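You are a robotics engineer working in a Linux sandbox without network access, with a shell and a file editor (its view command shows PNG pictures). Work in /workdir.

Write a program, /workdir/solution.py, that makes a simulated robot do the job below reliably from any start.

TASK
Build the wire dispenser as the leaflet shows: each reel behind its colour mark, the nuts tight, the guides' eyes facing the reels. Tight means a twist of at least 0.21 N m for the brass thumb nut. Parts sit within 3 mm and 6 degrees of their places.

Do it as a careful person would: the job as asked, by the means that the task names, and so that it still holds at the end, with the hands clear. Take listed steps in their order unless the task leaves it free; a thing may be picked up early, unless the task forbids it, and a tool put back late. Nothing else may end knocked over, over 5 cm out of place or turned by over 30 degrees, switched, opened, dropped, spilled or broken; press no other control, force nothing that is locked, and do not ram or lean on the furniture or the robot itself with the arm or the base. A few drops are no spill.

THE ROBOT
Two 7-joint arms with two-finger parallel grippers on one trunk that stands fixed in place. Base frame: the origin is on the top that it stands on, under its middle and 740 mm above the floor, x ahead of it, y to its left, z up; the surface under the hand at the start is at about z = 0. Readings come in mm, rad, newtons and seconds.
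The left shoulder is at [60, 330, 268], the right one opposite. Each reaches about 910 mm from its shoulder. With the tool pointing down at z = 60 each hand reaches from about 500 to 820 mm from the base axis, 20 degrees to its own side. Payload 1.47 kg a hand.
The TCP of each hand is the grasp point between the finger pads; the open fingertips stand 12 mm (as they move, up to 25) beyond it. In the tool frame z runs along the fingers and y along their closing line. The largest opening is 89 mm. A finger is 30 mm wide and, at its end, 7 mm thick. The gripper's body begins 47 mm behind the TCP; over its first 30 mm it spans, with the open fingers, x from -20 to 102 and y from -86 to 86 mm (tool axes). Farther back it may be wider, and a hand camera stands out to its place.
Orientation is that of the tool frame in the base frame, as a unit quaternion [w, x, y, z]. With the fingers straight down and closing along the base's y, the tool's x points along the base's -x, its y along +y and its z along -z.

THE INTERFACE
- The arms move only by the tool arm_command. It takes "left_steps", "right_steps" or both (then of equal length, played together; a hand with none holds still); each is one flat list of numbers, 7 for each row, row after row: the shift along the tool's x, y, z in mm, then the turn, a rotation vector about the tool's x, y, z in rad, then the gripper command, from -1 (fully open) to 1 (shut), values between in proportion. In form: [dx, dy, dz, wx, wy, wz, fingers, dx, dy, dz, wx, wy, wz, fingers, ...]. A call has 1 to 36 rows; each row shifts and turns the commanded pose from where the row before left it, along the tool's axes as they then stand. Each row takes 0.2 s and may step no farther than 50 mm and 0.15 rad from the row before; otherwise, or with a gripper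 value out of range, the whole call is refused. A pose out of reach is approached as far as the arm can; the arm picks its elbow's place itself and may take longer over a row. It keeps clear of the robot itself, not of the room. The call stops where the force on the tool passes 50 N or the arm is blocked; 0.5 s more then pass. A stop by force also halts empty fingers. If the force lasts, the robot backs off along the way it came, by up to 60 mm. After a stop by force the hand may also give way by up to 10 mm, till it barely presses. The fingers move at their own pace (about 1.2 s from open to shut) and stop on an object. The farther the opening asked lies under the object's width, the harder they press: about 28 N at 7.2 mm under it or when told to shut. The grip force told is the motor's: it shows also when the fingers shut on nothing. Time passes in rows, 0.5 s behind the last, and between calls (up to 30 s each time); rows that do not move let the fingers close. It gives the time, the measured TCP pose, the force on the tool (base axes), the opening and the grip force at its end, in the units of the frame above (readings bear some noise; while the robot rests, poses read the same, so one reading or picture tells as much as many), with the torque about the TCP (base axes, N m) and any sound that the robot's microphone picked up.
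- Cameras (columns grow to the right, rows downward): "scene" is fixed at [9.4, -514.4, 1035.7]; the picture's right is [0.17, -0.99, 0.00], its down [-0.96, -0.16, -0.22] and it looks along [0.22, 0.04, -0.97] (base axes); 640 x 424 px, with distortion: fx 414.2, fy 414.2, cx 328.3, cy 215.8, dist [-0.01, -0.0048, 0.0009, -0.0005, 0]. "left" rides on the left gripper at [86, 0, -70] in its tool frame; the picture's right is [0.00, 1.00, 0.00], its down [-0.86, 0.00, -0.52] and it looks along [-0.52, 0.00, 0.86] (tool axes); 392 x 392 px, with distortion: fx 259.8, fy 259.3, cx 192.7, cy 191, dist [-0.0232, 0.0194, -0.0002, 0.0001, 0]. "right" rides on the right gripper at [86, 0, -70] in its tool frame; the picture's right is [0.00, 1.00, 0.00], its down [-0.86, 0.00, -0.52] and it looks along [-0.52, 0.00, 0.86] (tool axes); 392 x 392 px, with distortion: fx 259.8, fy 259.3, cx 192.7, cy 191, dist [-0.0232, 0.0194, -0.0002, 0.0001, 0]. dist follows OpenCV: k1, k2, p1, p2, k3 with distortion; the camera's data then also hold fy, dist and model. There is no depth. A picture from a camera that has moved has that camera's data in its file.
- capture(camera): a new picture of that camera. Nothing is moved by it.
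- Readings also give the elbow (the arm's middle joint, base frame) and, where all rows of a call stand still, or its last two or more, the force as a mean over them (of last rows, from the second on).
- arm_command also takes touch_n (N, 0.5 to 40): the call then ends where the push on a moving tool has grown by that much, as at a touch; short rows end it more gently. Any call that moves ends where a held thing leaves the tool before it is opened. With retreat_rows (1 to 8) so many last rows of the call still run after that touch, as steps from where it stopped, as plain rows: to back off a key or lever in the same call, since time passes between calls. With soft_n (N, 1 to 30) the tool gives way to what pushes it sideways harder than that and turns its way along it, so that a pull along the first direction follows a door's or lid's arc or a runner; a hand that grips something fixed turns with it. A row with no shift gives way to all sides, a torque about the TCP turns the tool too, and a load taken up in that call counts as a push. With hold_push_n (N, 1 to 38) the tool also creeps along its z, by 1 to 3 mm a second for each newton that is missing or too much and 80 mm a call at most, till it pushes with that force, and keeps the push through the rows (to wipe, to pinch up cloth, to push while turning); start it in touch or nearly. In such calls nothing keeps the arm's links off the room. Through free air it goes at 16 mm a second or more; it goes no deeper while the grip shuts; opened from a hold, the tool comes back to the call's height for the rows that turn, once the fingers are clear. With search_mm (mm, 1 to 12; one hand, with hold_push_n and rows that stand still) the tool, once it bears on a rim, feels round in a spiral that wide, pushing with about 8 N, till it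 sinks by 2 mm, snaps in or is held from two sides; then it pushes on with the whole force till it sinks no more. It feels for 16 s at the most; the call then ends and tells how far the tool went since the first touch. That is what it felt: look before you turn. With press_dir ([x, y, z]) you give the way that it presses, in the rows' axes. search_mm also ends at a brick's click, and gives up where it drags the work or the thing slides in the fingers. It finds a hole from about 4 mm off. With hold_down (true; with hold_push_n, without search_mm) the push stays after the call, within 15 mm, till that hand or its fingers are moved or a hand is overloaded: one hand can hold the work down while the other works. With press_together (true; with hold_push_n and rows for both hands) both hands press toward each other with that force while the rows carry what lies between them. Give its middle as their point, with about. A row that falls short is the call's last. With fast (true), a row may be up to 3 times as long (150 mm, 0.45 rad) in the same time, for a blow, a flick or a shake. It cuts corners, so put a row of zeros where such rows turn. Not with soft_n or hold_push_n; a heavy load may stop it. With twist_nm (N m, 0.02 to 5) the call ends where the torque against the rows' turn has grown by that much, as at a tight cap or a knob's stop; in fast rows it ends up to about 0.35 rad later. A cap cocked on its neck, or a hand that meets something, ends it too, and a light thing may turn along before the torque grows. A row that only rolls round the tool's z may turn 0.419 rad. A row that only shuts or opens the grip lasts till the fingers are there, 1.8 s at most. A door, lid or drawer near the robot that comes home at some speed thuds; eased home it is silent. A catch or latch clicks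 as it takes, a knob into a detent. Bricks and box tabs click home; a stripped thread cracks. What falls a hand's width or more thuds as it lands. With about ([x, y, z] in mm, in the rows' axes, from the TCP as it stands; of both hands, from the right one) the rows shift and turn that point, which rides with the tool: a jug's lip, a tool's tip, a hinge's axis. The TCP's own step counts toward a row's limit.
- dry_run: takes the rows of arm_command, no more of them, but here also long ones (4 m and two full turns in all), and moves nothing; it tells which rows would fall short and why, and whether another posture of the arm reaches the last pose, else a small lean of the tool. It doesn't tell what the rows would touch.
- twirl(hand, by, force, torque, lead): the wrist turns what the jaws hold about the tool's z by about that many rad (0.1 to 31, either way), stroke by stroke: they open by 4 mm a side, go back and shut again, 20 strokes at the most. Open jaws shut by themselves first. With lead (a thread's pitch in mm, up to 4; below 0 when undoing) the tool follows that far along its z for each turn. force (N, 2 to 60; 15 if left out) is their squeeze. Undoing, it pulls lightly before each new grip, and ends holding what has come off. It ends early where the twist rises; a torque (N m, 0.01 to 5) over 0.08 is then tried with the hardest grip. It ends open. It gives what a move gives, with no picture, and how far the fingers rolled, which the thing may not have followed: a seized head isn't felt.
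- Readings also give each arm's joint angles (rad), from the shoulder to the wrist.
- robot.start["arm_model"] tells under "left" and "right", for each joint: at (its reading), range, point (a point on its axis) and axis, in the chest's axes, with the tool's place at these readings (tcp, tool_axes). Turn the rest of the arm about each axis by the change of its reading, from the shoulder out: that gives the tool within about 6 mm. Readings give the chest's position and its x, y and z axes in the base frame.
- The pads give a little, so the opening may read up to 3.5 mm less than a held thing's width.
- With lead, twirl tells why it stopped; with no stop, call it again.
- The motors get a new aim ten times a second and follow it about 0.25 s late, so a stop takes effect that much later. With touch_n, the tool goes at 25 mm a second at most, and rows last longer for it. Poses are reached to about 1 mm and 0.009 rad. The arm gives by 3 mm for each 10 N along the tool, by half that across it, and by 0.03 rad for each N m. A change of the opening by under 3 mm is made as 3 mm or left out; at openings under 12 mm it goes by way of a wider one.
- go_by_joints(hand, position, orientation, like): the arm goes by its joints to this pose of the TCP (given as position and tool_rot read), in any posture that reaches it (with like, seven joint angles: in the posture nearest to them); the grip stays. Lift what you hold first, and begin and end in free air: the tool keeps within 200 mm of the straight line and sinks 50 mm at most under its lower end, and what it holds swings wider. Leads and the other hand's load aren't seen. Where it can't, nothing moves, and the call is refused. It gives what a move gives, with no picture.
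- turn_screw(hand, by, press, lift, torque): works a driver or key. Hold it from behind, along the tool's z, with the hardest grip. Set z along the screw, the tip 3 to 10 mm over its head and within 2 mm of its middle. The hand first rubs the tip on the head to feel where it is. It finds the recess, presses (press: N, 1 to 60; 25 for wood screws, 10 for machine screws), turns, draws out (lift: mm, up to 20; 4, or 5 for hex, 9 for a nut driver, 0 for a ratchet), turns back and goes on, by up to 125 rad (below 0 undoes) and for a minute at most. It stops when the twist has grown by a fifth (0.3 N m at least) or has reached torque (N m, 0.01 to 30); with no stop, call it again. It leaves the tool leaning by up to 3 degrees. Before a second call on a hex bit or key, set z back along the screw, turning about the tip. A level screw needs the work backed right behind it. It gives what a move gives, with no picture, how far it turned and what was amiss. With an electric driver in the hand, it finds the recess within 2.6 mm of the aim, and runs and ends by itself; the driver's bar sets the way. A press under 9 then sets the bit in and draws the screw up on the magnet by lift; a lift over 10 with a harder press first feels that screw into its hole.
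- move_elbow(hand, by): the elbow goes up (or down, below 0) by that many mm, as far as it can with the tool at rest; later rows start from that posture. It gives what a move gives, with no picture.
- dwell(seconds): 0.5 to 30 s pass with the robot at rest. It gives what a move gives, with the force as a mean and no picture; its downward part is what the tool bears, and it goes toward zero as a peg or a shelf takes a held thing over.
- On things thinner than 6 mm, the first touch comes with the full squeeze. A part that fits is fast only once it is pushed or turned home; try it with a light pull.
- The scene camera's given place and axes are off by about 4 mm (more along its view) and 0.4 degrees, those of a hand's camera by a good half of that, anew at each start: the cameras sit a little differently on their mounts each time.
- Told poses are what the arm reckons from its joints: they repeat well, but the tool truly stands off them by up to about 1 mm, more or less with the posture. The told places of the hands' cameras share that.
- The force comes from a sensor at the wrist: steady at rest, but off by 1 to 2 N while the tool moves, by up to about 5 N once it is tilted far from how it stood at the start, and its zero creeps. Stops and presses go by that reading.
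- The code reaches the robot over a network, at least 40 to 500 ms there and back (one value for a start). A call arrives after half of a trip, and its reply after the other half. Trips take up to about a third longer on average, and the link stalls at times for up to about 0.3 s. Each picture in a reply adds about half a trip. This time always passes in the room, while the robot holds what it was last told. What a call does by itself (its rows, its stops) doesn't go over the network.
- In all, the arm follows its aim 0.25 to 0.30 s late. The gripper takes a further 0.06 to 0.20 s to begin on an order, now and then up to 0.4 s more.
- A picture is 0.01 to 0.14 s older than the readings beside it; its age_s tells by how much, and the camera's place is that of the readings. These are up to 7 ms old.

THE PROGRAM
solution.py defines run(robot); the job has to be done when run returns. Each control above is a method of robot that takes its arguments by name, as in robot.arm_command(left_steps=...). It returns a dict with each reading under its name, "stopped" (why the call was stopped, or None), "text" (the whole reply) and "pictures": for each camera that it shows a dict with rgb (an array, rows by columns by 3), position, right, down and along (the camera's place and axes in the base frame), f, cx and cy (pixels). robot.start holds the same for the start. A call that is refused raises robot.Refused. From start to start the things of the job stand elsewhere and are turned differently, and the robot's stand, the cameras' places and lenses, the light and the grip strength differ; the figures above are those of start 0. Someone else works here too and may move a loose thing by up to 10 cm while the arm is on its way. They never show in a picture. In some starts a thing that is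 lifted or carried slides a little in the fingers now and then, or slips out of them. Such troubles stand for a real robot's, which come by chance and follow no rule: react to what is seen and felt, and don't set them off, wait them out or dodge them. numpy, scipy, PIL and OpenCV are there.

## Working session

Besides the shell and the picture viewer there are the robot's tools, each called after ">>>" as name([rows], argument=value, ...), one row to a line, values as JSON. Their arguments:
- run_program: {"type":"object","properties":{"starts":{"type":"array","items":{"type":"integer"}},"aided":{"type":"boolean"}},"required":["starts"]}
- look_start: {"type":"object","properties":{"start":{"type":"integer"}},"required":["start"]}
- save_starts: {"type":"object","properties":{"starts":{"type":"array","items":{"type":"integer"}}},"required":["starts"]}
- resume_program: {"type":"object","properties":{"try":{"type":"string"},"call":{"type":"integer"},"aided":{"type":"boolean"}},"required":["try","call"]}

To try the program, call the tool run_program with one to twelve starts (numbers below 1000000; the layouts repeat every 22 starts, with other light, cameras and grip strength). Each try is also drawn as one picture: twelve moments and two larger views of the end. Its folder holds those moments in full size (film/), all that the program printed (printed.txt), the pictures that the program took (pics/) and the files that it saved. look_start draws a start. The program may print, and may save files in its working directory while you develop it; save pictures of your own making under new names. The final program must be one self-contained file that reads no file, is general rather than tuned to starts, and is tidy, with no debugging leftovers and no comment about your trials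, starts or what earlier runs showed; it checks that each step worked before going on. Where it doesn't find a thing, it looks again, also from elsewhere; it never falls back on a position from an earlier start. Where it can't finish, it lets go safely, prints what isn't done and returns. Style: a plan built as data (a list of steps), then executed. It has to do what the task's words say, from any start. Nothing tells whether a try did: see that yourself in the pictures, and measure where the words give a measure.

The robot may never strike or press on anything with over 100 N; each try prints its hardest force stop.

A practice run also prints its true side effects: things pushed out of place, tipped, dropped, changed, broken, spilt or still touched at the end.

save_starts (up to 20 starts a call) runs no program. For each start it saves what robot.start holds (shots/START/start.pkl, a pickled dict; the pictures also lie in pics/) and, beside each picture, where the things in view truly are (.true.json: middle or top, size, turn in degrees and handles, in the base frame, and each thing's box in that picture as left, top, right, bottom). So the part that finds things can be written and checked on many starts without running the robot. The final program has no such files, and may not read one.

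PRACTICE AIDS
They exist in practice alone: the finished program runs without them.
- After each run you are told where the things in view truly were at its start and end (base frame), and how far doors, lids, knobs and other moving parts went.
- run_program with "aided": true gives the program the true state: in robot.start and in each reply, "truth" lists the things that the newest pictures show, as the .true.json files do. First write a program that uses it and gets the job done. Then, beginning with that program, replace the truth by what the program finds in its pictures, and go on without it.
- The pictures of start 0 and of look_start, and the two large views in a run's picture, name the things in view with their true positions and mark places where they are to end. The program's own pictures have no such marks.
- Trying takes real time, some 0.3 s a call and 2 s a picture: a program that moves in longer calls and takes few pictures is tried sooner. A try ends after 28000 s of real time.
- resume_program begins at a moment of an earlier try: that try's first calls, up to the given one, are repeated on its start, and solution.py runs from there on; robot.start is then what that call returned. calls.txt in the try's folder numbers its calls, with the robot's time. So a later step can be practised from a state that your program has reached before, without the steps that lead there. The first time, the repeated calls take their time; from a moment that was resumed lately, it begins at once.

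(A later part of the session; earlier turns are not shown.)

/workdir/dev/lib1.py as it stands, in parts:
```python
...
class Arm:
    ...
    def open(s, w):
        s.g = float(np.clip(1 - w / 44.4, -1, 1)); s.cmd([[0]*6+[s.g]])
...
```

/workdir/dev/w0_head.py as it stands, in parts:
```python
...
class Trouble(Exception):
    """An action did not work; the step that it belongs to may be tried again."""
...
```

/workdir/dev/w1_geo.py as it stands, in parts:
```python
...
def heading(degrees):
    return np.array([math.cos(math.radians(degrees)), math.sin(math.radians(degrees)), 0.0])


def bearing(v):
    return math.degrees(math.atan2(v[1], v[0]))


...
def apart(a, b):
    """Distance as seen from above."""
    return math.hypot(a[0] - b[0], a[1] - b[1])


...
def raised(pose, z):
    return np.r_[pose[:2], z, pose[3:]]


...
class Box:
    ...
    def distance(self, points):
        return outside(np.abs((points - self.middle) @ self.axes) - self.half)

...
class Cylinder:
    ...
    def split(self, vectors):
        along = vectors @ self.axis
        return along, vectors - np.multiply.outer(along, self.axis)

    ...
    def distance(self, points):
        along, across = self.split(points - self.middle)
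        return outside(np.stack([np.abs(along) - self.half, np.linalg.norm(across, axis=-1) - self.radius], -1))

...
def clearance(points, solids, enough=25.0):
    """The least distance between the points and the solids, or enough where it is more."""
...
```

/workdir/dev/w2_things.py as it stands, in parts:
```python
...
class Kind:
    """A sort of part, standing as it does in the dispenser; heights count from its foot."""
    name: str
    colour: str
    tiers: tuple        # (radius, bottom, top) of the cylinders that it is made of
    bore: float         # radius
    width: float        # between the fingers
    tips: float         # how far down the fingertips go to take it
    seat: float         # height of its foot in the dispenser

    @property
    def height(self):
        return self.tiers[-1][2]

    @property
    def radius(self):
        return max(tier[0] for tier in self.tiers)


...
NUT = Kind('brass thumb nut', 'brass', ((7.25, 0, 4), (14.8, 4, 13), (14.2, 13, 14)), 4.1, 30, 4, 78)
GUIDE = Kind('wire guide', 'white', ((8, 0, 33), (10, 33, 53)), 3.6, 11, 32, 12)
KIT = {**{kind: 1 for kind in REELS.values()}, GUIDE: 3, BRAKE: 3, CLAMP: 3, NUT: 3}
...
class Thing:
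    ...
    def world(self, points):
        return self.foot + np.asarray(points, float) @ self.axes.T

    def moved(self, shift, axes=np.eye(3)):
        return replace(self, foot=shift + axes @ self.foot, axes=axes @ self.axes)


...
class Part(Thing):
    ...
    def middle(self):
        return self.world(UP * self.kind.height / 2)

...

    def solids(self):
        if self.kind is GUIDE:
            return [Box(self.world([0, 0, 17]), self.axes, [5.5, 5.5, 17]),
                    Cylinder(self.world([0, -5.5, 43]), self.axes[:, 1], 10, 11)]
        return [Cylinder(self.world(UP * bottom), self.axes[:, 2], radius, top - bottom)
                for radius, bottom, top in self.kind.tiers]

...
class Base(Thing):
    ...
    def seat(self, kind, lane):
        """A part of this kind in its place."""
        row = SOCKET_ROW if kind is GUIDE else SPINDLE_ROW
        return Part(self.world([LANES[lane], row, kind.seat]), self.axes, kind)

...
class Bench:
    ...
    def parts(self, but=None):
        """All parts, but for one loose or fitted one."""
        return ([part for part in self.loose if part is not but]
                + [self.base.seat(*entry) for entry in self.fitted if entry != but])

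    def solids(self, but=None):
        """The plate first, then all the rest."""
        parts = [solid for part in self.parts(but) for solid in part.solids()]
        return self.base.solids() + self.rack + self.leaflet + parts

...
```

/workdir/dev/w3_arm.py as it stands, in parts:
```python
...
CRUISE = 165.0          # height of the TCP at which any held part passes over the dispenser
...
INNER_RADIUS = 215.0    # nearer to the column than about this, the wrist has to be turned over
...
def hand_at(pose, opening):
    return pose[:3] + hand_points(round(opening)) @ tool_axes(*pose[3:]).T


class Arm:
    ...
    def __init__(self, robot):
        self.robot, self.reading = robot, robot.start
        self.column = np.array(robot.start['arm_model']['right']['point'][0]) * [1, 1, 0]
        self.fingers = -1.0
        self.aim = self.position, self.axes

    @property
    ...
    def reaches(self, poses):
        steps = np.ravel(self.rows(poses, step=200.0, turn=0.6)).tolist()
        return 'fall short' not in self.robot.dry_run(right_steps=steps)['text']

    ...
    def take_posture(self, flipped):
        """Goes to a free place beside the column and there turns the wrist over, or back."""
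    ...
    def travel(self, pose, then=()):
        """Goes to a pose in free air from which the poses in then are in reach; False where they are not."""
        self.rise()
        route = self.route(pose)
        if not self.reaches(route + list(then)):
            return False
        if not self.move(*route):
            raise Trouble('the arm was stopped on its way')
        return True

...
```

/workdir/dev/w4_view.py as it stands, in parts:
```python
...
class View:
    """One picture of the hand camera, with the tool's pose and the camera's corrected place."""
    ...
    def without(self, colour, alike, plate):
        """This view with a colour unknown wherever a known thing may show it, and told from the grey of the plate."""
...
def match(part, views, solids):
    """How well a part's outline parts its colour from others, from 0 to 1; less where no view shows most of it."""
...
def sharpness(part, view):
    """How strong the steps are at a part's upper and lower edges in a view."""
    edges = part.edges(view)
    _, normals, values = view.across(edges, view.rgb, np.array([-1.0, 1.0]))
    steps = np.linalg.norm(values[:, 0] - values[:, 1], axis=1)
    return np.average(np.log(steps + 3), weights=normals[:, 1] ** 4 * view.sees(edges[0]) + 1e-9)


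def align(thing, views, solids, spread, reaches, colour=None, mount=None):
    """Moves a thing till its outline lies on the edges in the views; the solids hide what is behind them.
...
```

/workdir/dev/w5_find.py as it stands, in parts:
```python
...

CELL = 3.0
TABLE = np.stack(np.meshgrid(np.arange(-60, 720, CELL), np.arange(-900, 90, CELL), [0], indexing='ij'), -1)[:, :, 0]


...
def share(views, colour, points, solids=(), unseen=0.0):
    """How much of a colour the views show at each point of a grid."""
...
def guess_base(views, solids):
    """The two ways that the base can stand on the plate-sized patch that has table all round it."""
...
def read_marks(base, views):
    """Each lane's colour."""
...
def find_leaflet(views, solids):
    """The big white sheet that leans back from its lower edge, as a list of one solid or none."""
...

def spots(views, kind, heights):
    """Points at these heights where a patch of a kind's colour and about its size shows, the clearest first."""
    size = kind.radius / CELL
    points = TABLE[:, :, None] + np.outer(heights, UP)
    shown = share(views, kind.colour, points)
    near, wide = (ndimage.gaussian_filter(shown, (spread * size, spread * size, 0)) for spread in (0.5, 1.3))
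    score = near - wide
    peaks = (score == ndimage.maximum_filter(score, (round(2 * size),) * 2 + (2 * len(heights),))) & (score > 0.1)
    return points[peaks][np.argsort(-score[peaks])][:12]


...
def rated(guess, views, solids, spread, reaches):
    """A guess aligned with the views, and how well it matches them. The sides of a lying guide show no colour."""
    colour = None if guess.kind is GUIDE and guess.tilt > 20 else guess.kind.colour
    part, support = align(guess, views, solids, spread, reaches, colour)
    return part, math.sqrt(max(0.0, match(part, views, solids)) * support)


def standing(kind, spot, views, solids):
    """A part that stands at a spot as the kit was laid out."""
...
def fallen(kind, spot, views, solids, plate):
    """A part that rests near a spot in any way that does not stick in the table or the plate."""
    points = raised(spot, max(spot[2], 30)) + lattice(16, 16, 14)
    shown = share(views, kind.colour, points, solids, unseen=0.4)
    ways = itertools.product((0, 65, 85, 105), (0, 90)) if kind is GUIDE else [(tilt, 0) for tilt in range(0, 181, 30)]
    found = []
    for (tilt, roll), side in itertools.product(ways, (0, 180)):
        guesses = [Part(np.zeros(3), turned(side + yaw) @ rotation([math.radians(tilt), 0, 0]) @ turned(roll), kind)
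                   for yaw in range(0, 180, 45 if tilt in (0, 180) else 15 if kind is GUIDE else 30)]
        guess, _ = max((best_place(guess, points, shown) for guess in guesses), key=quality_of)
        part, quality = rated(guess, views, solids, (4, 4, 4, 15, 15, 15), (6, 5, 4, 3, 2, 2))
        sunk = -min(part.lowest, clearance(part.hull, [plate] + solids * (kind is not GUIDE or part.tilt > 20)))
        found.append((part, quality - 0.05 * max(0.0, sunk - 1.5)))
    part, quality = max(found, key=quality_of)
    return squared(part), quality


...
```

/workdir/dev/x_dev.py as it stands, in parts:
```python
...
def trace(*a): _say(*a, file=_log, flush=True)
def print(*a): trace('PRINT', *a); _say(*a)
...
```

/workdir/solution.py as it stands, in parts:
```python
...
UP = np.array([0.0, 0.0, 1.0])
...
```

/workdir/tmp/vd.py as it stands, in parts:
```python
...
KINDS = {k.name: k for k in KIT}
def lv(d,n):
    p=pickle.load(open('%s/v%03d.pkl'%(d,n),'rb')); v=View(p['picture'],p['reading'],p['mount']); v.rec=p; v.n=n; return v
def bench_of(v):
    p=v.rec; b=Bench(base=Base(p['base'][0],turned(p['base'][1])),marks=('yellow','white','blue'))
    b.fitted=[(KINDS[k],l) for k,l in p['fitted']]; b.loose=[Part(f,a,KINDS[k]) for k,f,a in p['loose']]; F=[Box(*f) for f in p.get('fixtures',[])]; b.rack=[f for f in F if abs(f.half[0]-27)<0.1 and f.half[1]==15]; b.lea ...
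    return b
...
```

```bash
cd /workdir; python - <<'EOF'
s=open('dev/w5_find.py').read()
s=s.replace("quality - 0.05 * max(0.0, sunk - 1.5)","quality - 0.1 * max(0.0, sunk - 1.5)")
s=s.replace('''def spots(views, kind, heights):
    """Points at these heights where a patch of a kind's colour and about its size shows, the clearest first."""
    size = kind.radius / CELL
    points = TABLE[:, :, None] + np.outer(heights, UP)
    shown = share(views, kind.colour, points)
    near, wide = (ndimage.gaussian_filter(shown, (spread * size, spread * size, 0)) for spread in (0.5, 1.3))
    score = near - wide
''','''def spots(views, kind, heights, plate):
    """Points at these heights where a patch of a kind's colour and about its size shows, the clearest first."""
    size = kind.radius / CELL
    points = TABLE[:, :, None] + np.outer(heights, UP)
    shown = share(views, kind.colour, points)
    near, wide = (ndimage.gaussian_filter(shown, (spread * size, spread * size, 0)) for spread in (0.5, 1.3))
    borne = (points[..., 2] < kind.height) | (plate.distance(TABLE) < 20)[..., None]
    score = (near - wide) * borne * (points[..., 0] > TABLE_EDGE)
''')
s=s.replace("CELL = 3.0\n","CELL = 3.0\nTABLE_EDGE = -30.0      # the table ends a little behind this x\n")
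open('dev/w5_find.py','w').write(s)

s=open('dev/w3_arm.py').read()
s=s.replace('''        self.fingers = -1.0
''','''        self.fingers = -1.0
        self.tall = []          # solids that reach up to the hand as it cruises
''',1)
s=s.replace('''        if not self.reaches(route + list(then)):
            return False''','''        room = min(clearance(hand_at(way, self.opening), self.tall) for way in route)
        if room < 1 or not self.reaches(route + list(then)):
            return False''')
open('dev/w3_arm.py','w').write(s)
EOF
cat > dev/w6_eyes.py <<'EOF'


# ---------------------------------------------------------------- the eyes

STATIONS = [[(310, -690, 280, 0, -15), (330, -560, 280, 0, -15), (340, -430, 280, 0, -15),
             (335, -290, 280, 0, -15), (320, -140, 280, 0, -15)],
            [(220, -90, 280, 70, -15), (300, -230, 260, 90, -10), (310, -400, 260, 90, -10),
             (300, -480, 260, -90, -10), (250, -620, 260, -90, -15), (130, -680, 280, -90, -15)]]
ALL_ROUND = (80, 0, -90, -170)      # sides for the camera, counted from the one that faces away from the column
CLEAR = 0.55                        # a part that matches the pictures this well is taken to be there


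class Eyes:
    """Keeps the bench up to date from pictures of the hand camera."""

    def __init__(self, arm, bench):
        self.arm, self.bench = arm, bench
        self.mount = np.zeros(6)
        self.column = [Cylinder(arm.column, UP, 66, 15), Cylinder(arm.column, UP, 48, 330)]

    def look(self):
        return View(self.arm.robot.capture(camera='right')['pictures']['right'], self.arm.reading, self.mount)

    def look_round(self, point, turns):
        """Views from about over a point, with the camera on several sides of it."""
        arm, side = self.arm, bearing(point - self.arm.column)
        places = [arm.column + max(arm.radius(point) - back, INNER_RADIUS + 10) * heading(side) for back in (0, 40, 80)]
        return [self.look() for turn in turns
                if any(arm.travel(np.r_[place[:2], CRUISE, side + turn, 0]) for place in places)]

    def screens(self, but=None):
        """All that may hide something: everything but the plate."""
        return self.column + self.bench.solids(but)[1:]

    def sifted(self, kind, views, but=None):
        """The views with a kind's colour left unknown where other things show it."""
        alike = self.column + self.bench.alike(kind.colour, but)
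        return [view.without(kind.colour, alike, self.bench.base.plate) for view in views]

    def survey(self):
        """Finds the base and all loose parts; looks from more places where something is missing."""
        arm, bench, views = self.arm, self.bench, []
        find = self.find_strays if bench.marks else self.find_laid_out
        if arm.flipped:
            arm.take_posture(False)
        for stations in STATIONS:
            views += [self.look() for pose in stations if arm.travel(np.array(pose, float))]
            if not self.search_base(views):
                continue
            if not bench.marks or stations is not STATIONS[0]:
                views += self.look_round(bench.base.foot, ALL_ROUND)
            if not bench.marks:
                self.calibrate(views)
                bench.marks = read_marks(bench.base, views)
                bench.leaflet = arm.tall = find_leaflet(views, self.column + bench.base.solids())
            bench.loose = [part for part in bench.loose if self.confirm(part, views, 1)]
            for kind in KIT:
                if bench.missing(kind):
                    find(kind, views)
            if not any(map(bench.missing, KIT)):
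                return
        if not bench.marks:
            raise Trouble('the base is not to be seen')

    def search_base(self, views):
        """Finds the base wherever it stands; False where the views do not show it."""
        def aligned(guess):
            screens = self.column + replace(self.bench, base=guess).solids()[1:]
            return align(guess, views, screens, (8, 8, 0, 0, 0, 4), (9, 7, 5, 4, 3, 2))

        guesses = guess_base(views, self.column) + ([self.bench.base] if self.bench.base else [])
        base, support = max(map(aligned, guesses), key=quality_of)
        if support > 0.5:
            self.bench.base = base
        return support > 0.5

    def calibrate(self, views):
        """Works out how the camera sits on the hand from the base as seen from all sides."""
        spread = (5, 5, 0, 0, 0, 2, 3, 3, 4, 0.3, 0.3, 0.3)
        self.bench.base, _ = align(self.bench.base, views, self.screens(), spread, (7, 5, 3, 2, 2), mount=self.mount)

    def find_laid_out(self, kind, views):
        """Adds the parts of a kind that stand as the kit was laid out to the bench."""
        bench, views = self.bench, self.sifted(kind, views)
        places = spots(views, kind, [kind.height - 3], bench.base.plate)
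        found = [standing(kind, spot, views, self.screens()) for spot in places]
        for part, quality in sorted(found, key=quality_of, reverse=True):
            if bench.missing(kind) and quality > CLEAR and clearance(part.middle[None], self.screens()) > 4:
                bench.loose.append(part)
                if kind is GUIDE:
                    bench.rack.append(Box(raised(part.foot, 8), part.axes, [27, 15, 8]))

    def find_strays(self, kind, views):
        """Looks closely at the places where a part that was moved or has fallen may be."""
        heights, visited = kind.radius / 2 + np.array([0, 12, 25, 50, 75]), []
        for spot in spots(self.sifted(kind, views), kind, heights, self.bench.base.plate):
            if self.bench.missing(kind) and len(visited) < 3 and all(apart(spot, other) > 40 for other in visited):
                visited.append(spot)
                self.examine(kind, spot)

    def examine(self, kind, spot):
        """Looks at a spot from all round and adds the part that rests there to the bench; returns it, or None."""
        views = self.sifted(kind, self.look_round(spot, (110, 35, -35, -110)))
        part, quality = fallen(kind, spot, views, self.screens(), self.bench.base.plate)
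        if len(views) < 2 or quality < CLEAR:
            return None
        self.bench.loose.append(part)
        return part

    def confirm(self, part, views, leeway):
        """Corrects the place of a loose part, which may be off by about leeway; False where it is not there."""
        turn = 2 * leeway * (part.kind is GUIDE or 10 < part.tilt < 170)
        seen, quality = rated(part, self.sifted(part.kind, views, part), self.screens(but=part),
                              (leeway, leeway, 0, 0, 0, turn), [*range(2 * leeway, 2, -1), 2, 2])
        if quality > CLEAR:
            part.foot, part.axes = seen.foot, seen.axes
        return quality > CLEAR

    def find_base(self, view, leeway, held=None):
        """Corrects the base's place, which may be off by about leeway; False where it is not there."""
        screens = self.screens() + (self.in_hand(held).solids() if held else [])
        base, support = align(self.bench.base, [view], screens, (leeway, leeway, 0, 0, 0, leeway / 3),
                              [*range(round(1.5 * leeway), 2, -1), 2, 2])
        if support > 0.6:
            self.bench.base = base
        return support > 0.6

    def in_hand(self, held):
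        return held.moved(self.arm.position, self.arm.axes)

    def find_held(self, held, view):
        """Corrects how far a round part has slid down in the fingers; False where it lies otherwise."""
        part = self.in_hand(held)
        score, slide = max((sharpness(part.moved(-UP * slide), view), slide) for slide in np.arange(-6, 16, 0.5))
        if abs(slide) > 2:
            held.foot = held.foot - slide * UP @ self.arm.axes
        return score > 2.6

    def shows(self, kind, lane, lift=0.0):
        """Whether a fitted part is seen at its place, or lift over it, from here or else from another side."""
        def there(view):
            self.find_base(view, 2)
            part = self.bench.base.seat(kind, lane).moved(UP * lift)
            _, quality = rated(part, self.sifted(kind, [view], (kind, lane)), self.screens(but=(kind, lane)),
                               (0.7, 0.7, 1.5, 0, 0, 0), (2, 2))
            return quality > CLEAR

        place = self.bench.base.seat(kind, lane).foot
        if apart(self.arm.position, place) < 40 and there(self.look()):
            return True
        return any(there(view) for view in self.look_round(place, (0, 45)))
EOF
python - <<'EOF'
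s=open('/workdir/dev/w2_things.py').read()
s=s.replace('''    def solids(self):
        solids = [Box(self.world([0, 0, 5.5]), self.axes, [124.6, 59.55, 5.5])]
''','''    @property
    def plate(self):
        return Box(self.world([0, 0, 5.5]), self.axes, [124.6, 59.55, 5.5])

    def solids(self):
        solids = [self.plate]
''')
s=s.replace('''    def solids(self, but=None):
        """The plate first''','''    def missing(self, kind):
        return KIT[kind] - sum(part.kind is kind for part in self.parts())

    def solids(self, but=None):
        """The plate first''')
open('/workdir/dev/w2_things.py','w').write(s)
EOF
cat > tmp/t16.py <<'EOF'
# replay of confirm / shows qualities on a run's saved views
import os; os.environ['MODS']='w0_head w1_geo w2_things w3_arm w4_view w5_find w6_eyes'
exec(open('/workdir/tmp/vd.py').read())
import collections
class A: column=np.array([60.,-330,0])
res=collections.defaultdict(list)
for d in sys.argv[1:]:
    for line in open(d+'/trace.txt'):
        m=re.match(r'\s+shows (.*?) (\d)( [\d.]+)? -> (\w+) v(\d+) q ([\d.]+)',line)
        if m:
            k=KINDS[m[1]]; lane=int(m[2]); lift=float(m[3] or 0); v=lv(d,int(m[5])); b=bench_of(v); e=Eyes(A,b); e.find_base(v,2)
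            def q(lift,lane=lane):
                part=b.base.seat(k,lane).moved(UP*lift); vs=e.sifted(k,[v],(k,lane)); sc=e.screens(but=(k,lane))
                p,s=align(part,vs,sc,(0.7,0.7,1.5,0,0,0),(2,2)); return s,match(p,vs,sc)
            s,mm=q(lift); res['shows',k.name,m[4]].append((s*max(mm,0))**.5)
            if (s*max(mm,0))**.5<0.65: print(d,line.strip(),'support %.2f match %.2f'%(s,mm))
            if k is NUT: s,mm=q(7-lift); res['wrong height',k.name,lift].append((s*max(mm,0))**.5)
            if lane<2 and (k,lane+1) not in b.fitted: s,mm=q(lift,lane+1); res['absent',k.name].append((s*max(mm,0))**.5)
        m=re.match(r'\s+find_again <(.*?) \[(.*?)\].*-> (\w+) v(\d+) q ([\d.]+)',line)
        if m:
            k=KINDS[m[1]]; foot=np.array(m[2].split(),float); v=lv(d,int(m[4])); b=bench_of(v); e=Eyes(A,b)
            part=min([p for p in b.loose if p.kind is k],key=lambda p:apart(p.foot,foot))
            seen,quality=rated(part,e.sifted(k,[v],part),e.screens(but=part),(3,3,0,0,0,6*(k is GUIDE)),[6,5,4,3,2,2])
            res['again',k.name,m[3]].append(quality); res['diff',k.name,m[3]].append(apart(seen.foot,foot))
            if quality<0.65: print(d,line.strip(),'%.2f'%quality)
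for key in sorted(res,key=str): print(key,len(res[key]),'min %.2f med %.2f max %.2f'%(min(res[key]),np.median(res[key]),max(res[key])))
EOF
python tmp/t16.py runs/020_start22 runs/020_start24 runs/020_start29 runs/021_start41 runs/021_start37 runs/021_start36
```

```text
runs/020_start22 shows brake hub 0 0.00 -> True v15 q 0.90 support 0.73 match 0.46
runs/020_start22 shows brass thumb nut 0 7.00 -> True v66 q 0.93 support 0.93 match 0.00
runs/020_start22 shows brass thumb nut 0 -> True v67 q 0.82 support 0.81 match 0.00
runs/020_start22 shows wire guide 1 0.00 -> False v90 q 0.17 support 0.36 match 0.00
runs/020_start22 shows wire guide 1 0.00 -> True v103 q 0.42 support 0.42 match 0.61
runs/020_start24 shows brake hub 0 0.00 -> True v14 q 0.84 support 0.67 match 0.38
runs/020_start24 shows brake hub 1 0.00 -> True v19 q 0.86 support 0.77 match 0.52
runs/020_start24 shows brass thumb nut 0 7.00 -> True v61 q 0.86 support 0.87 match 0.34
runs/020_start24 shows brass thumb nut 0 -> True v62 q 0.73 support 0.73 match 0.00
runs/020_start29 shows brake hub 0 0.00 -> True v14 q 0.94 support 0.69 match 0.25
runs/020_start29 shows brake hub 1 0.00 -> True v19 q 1.00 support 0.75 match 0.48
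runs/020_start29 find_again <brass thumb nut [ 349.8 -705.8    0.0] tilt 0 yaw 0> -> False v62 q 0.00 0.00
runs/020_start29 shows brass thumb nut 0 7.00 -> True v75 q 0.89 support 0.89 match 0.35
runs/020_start29 shows brass thumb nut 0 -> True v76 q 0.75 support 0.75 match 0.00
runs/021_start41 shows brake hub 0 0.00 -> True v14 q 0.99 support 0.78 match 0.36
runs/021_start37 shows brake hub 0 0.00 -> True v14 q 0.86 support 0.75 match 0.30
runs/021_start37 shows brake hub 1 0.00 -> True v20 q 0.92 support 0.76 match 0.51
runs/021_start37 find_again <clamp hub [ 357.6 -650.1    0.0] tilt 0 yaw 0> -> False v53 q 0.00 0.00
runs/021_start36 shows brake hub 0 0.00 -> True v14 q 0.89 support 0.79 match 0.40
runs/021_start36 shows brake hub 1 0.00 -> True v19 q 0.84 support 0.71 match 0.53
('absent', 'brake hub') 12 min 0.02 med 0.04 max 0.08
('absent', 'brass thumb nut') 12 min 0.00 med 0.00 max 0.00
('absent', 'clamp hub') 8 min 0.00 med 0.00 max 0.00
('absent', 'white wire reel') 5 min 0.00 med 0.00 max 0.00
('absent', 'wire guide') 7 min 0.00 med 0.00 max 0.00
('absent', 'yellow wire reel') 5 min 0.00 med 0.00 max 0.00
('again', 'blue wire reel', 'True') 12 min 0.74 med 0.92 max 0.99
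('again', 'brake hub', 'True') 36 min 0.76 med 0.87 max 0.93
('again', 'brass thumb nut', 'False') 1 min 0.00 med 0.00 max 0.00
('again', 'brass thumb nut', 'True') 37 min 0.83 med 0.92 max 0.99
('again', 'clamp hub', 'False') 1 min 0.00 med 0.00 max 0.00
('again', 'clamp hub', 'True') 35 min 0.91 med 0.97 max 0.99
('again', 'white wire reel', 'True') 12 min 0.76 med 0.88 max 0.99
('again', 'wire guide', 'True') 36 min 0.84 med 0.93 max 0.97
('again', 'yellow wire reel', 'True') 12 min 0.83 med 0.86 max 0.96
('diff', 'blue wire reel', 'True') 12 min 0.02 med 0.10 max 0.29
('diff', 'brake hub', 'True') 36 min 0.03 med 0.06 max 0.15
('diff', 'brass thumb nut', 'False') 1 min 0.04 med 0.04 max 0.04
('diff', 'brass thumb nut', 'True') 37 min 0.02 med 0.04 max 0.06
('diff', 'clamp hub', 'False') 1 min 0.86 med 0.86 max 0.86
('diff', 'clamp hub', 'True') 35 min 0.02 med 0.05 max 0.07
('diff', 'white wire reel', 'True') 12 min 0.02 med 0.08 max 0.24
('diff', 'wire guide', 'True') 36 min 0.01 med 0.04 max 0.17
('diff', 'yellow wire reel', 'True') 12 min 0.07 med 0.15 max 0.24
('shows', 'blue wire reel', 'True') 5 min 0.88 med 0.98 max 0.99
('shows', 'brake hub', 'True') 18 min 0.42 med 0.63 max 0.84
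('shows', 'brass thumb nut', 'True') 18 min 0.00 med 0.85 max 0.95
('shows', 'clamp hub', 'True') 12 min 0.79 med 0.92 max 0.99
('shows', 'white wire reel', 'True') 5 min 0.95 med 0.98 max 0.99
('shows', 'wire guide', 'False') 1 min 0.02 med 0.02 max 0.02
('shows', 'wire guide', 'True') 8 min 0.51 med 0.82 max 0.85
('shows', 'yellow wire reel', 'True') 5 min 0.91 med 0.95 max 0.97
('wrong height', 'brass thumb nut', 0.0) 9 min 0.00 med 0.34 max 0.49
('wrong height', 'brass thumb nut', 7.0) 9 min 0.00 med 0.33 max 0.47
```

```bash
cd /workdir && ls dev tmp && wc -l dev/*.py && cat dev/build.sh
```

```text
dev:
build.sh
cam.py
e1.py
e10.py
e11.py
e12.py
e2.py
e3.py
e4.py
e5.py
e6.py
e7.py
e8.py
e9.py
lib0.py
lib1.py
mk.sh
off.py
show.py
v_cam.py
v_edge.py
v_head.py
v_kin.py
w0_head.py
w1_geo.py
w2_things.py
w3_arm.py
w4_view.py
w5_find.py
w6_eyes.py
w7_job.py
x_data.py
x_dev.py
x_drop.py
x_truth.py

tmp:
a.png
a0.png
a1.png
b.png
col.py
col2.py
colours.pkl
ds.py
g.py
geo.py
geo2.py
geo3.py
m0.png
m1.png
m2.png
m3.png
mont.py
mounts.pkl
mounts2.pkl
o0.txt
o1.txt
r14.sh
t.py
t1.py
t10.py
t11.py
t12.py
t13.py
t14.py
t15.py
t16.py
t2.py
t3.py
t4.py
t5.py
t6.py
t7.py
t8.py
t9.py
vd.py
vs.py
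w2.bak
    38 dev/cam.py
    21 dev/e1.py
    18 dev/e10.py
    25 dev/e11.py
    17 dev/e12.py
    23 dev/e2.py
    27 dev/e3.py
    34 dev/e4.py
    15 dev/e5.py
    20 dev/e6.py
     6 dev/e7.py
     9 dev/e8.py
    20 dev/e9.py
    50 dev/lib0.py
    54 dev/lib1.py
    25 dev/off.py
    17 dev/show.py
   122 dev/v_cam.py
    70 dev/v_edge.py
     8 dev/v_head.py
    35 dev/v_kin.py
    26 dev/w0_head.py
   117 dev/w1_geo.py
   171 dev/w2_things.py
   230 dev/w3_arm.py
   220 dev/w4_view.py
   141 dev/w5_find.py
   151 dev/w6_eyes.py
   312 dev/w7_job.py
    45 dev/x_data.py
    70 dev/x_dev.py
    23 dev/x_drop.py
    64 dev/x_truth.py
  2224 total
#!/bin/bash
# build.sh [extra dev files]: the final modules plus extras
/workdir/dev/mk.sh w0_head.py w1_geo.py w2_things.py w3_arm.py w4_view.py w5_find.py w6_eyes.py w7_job.py "$@"
```

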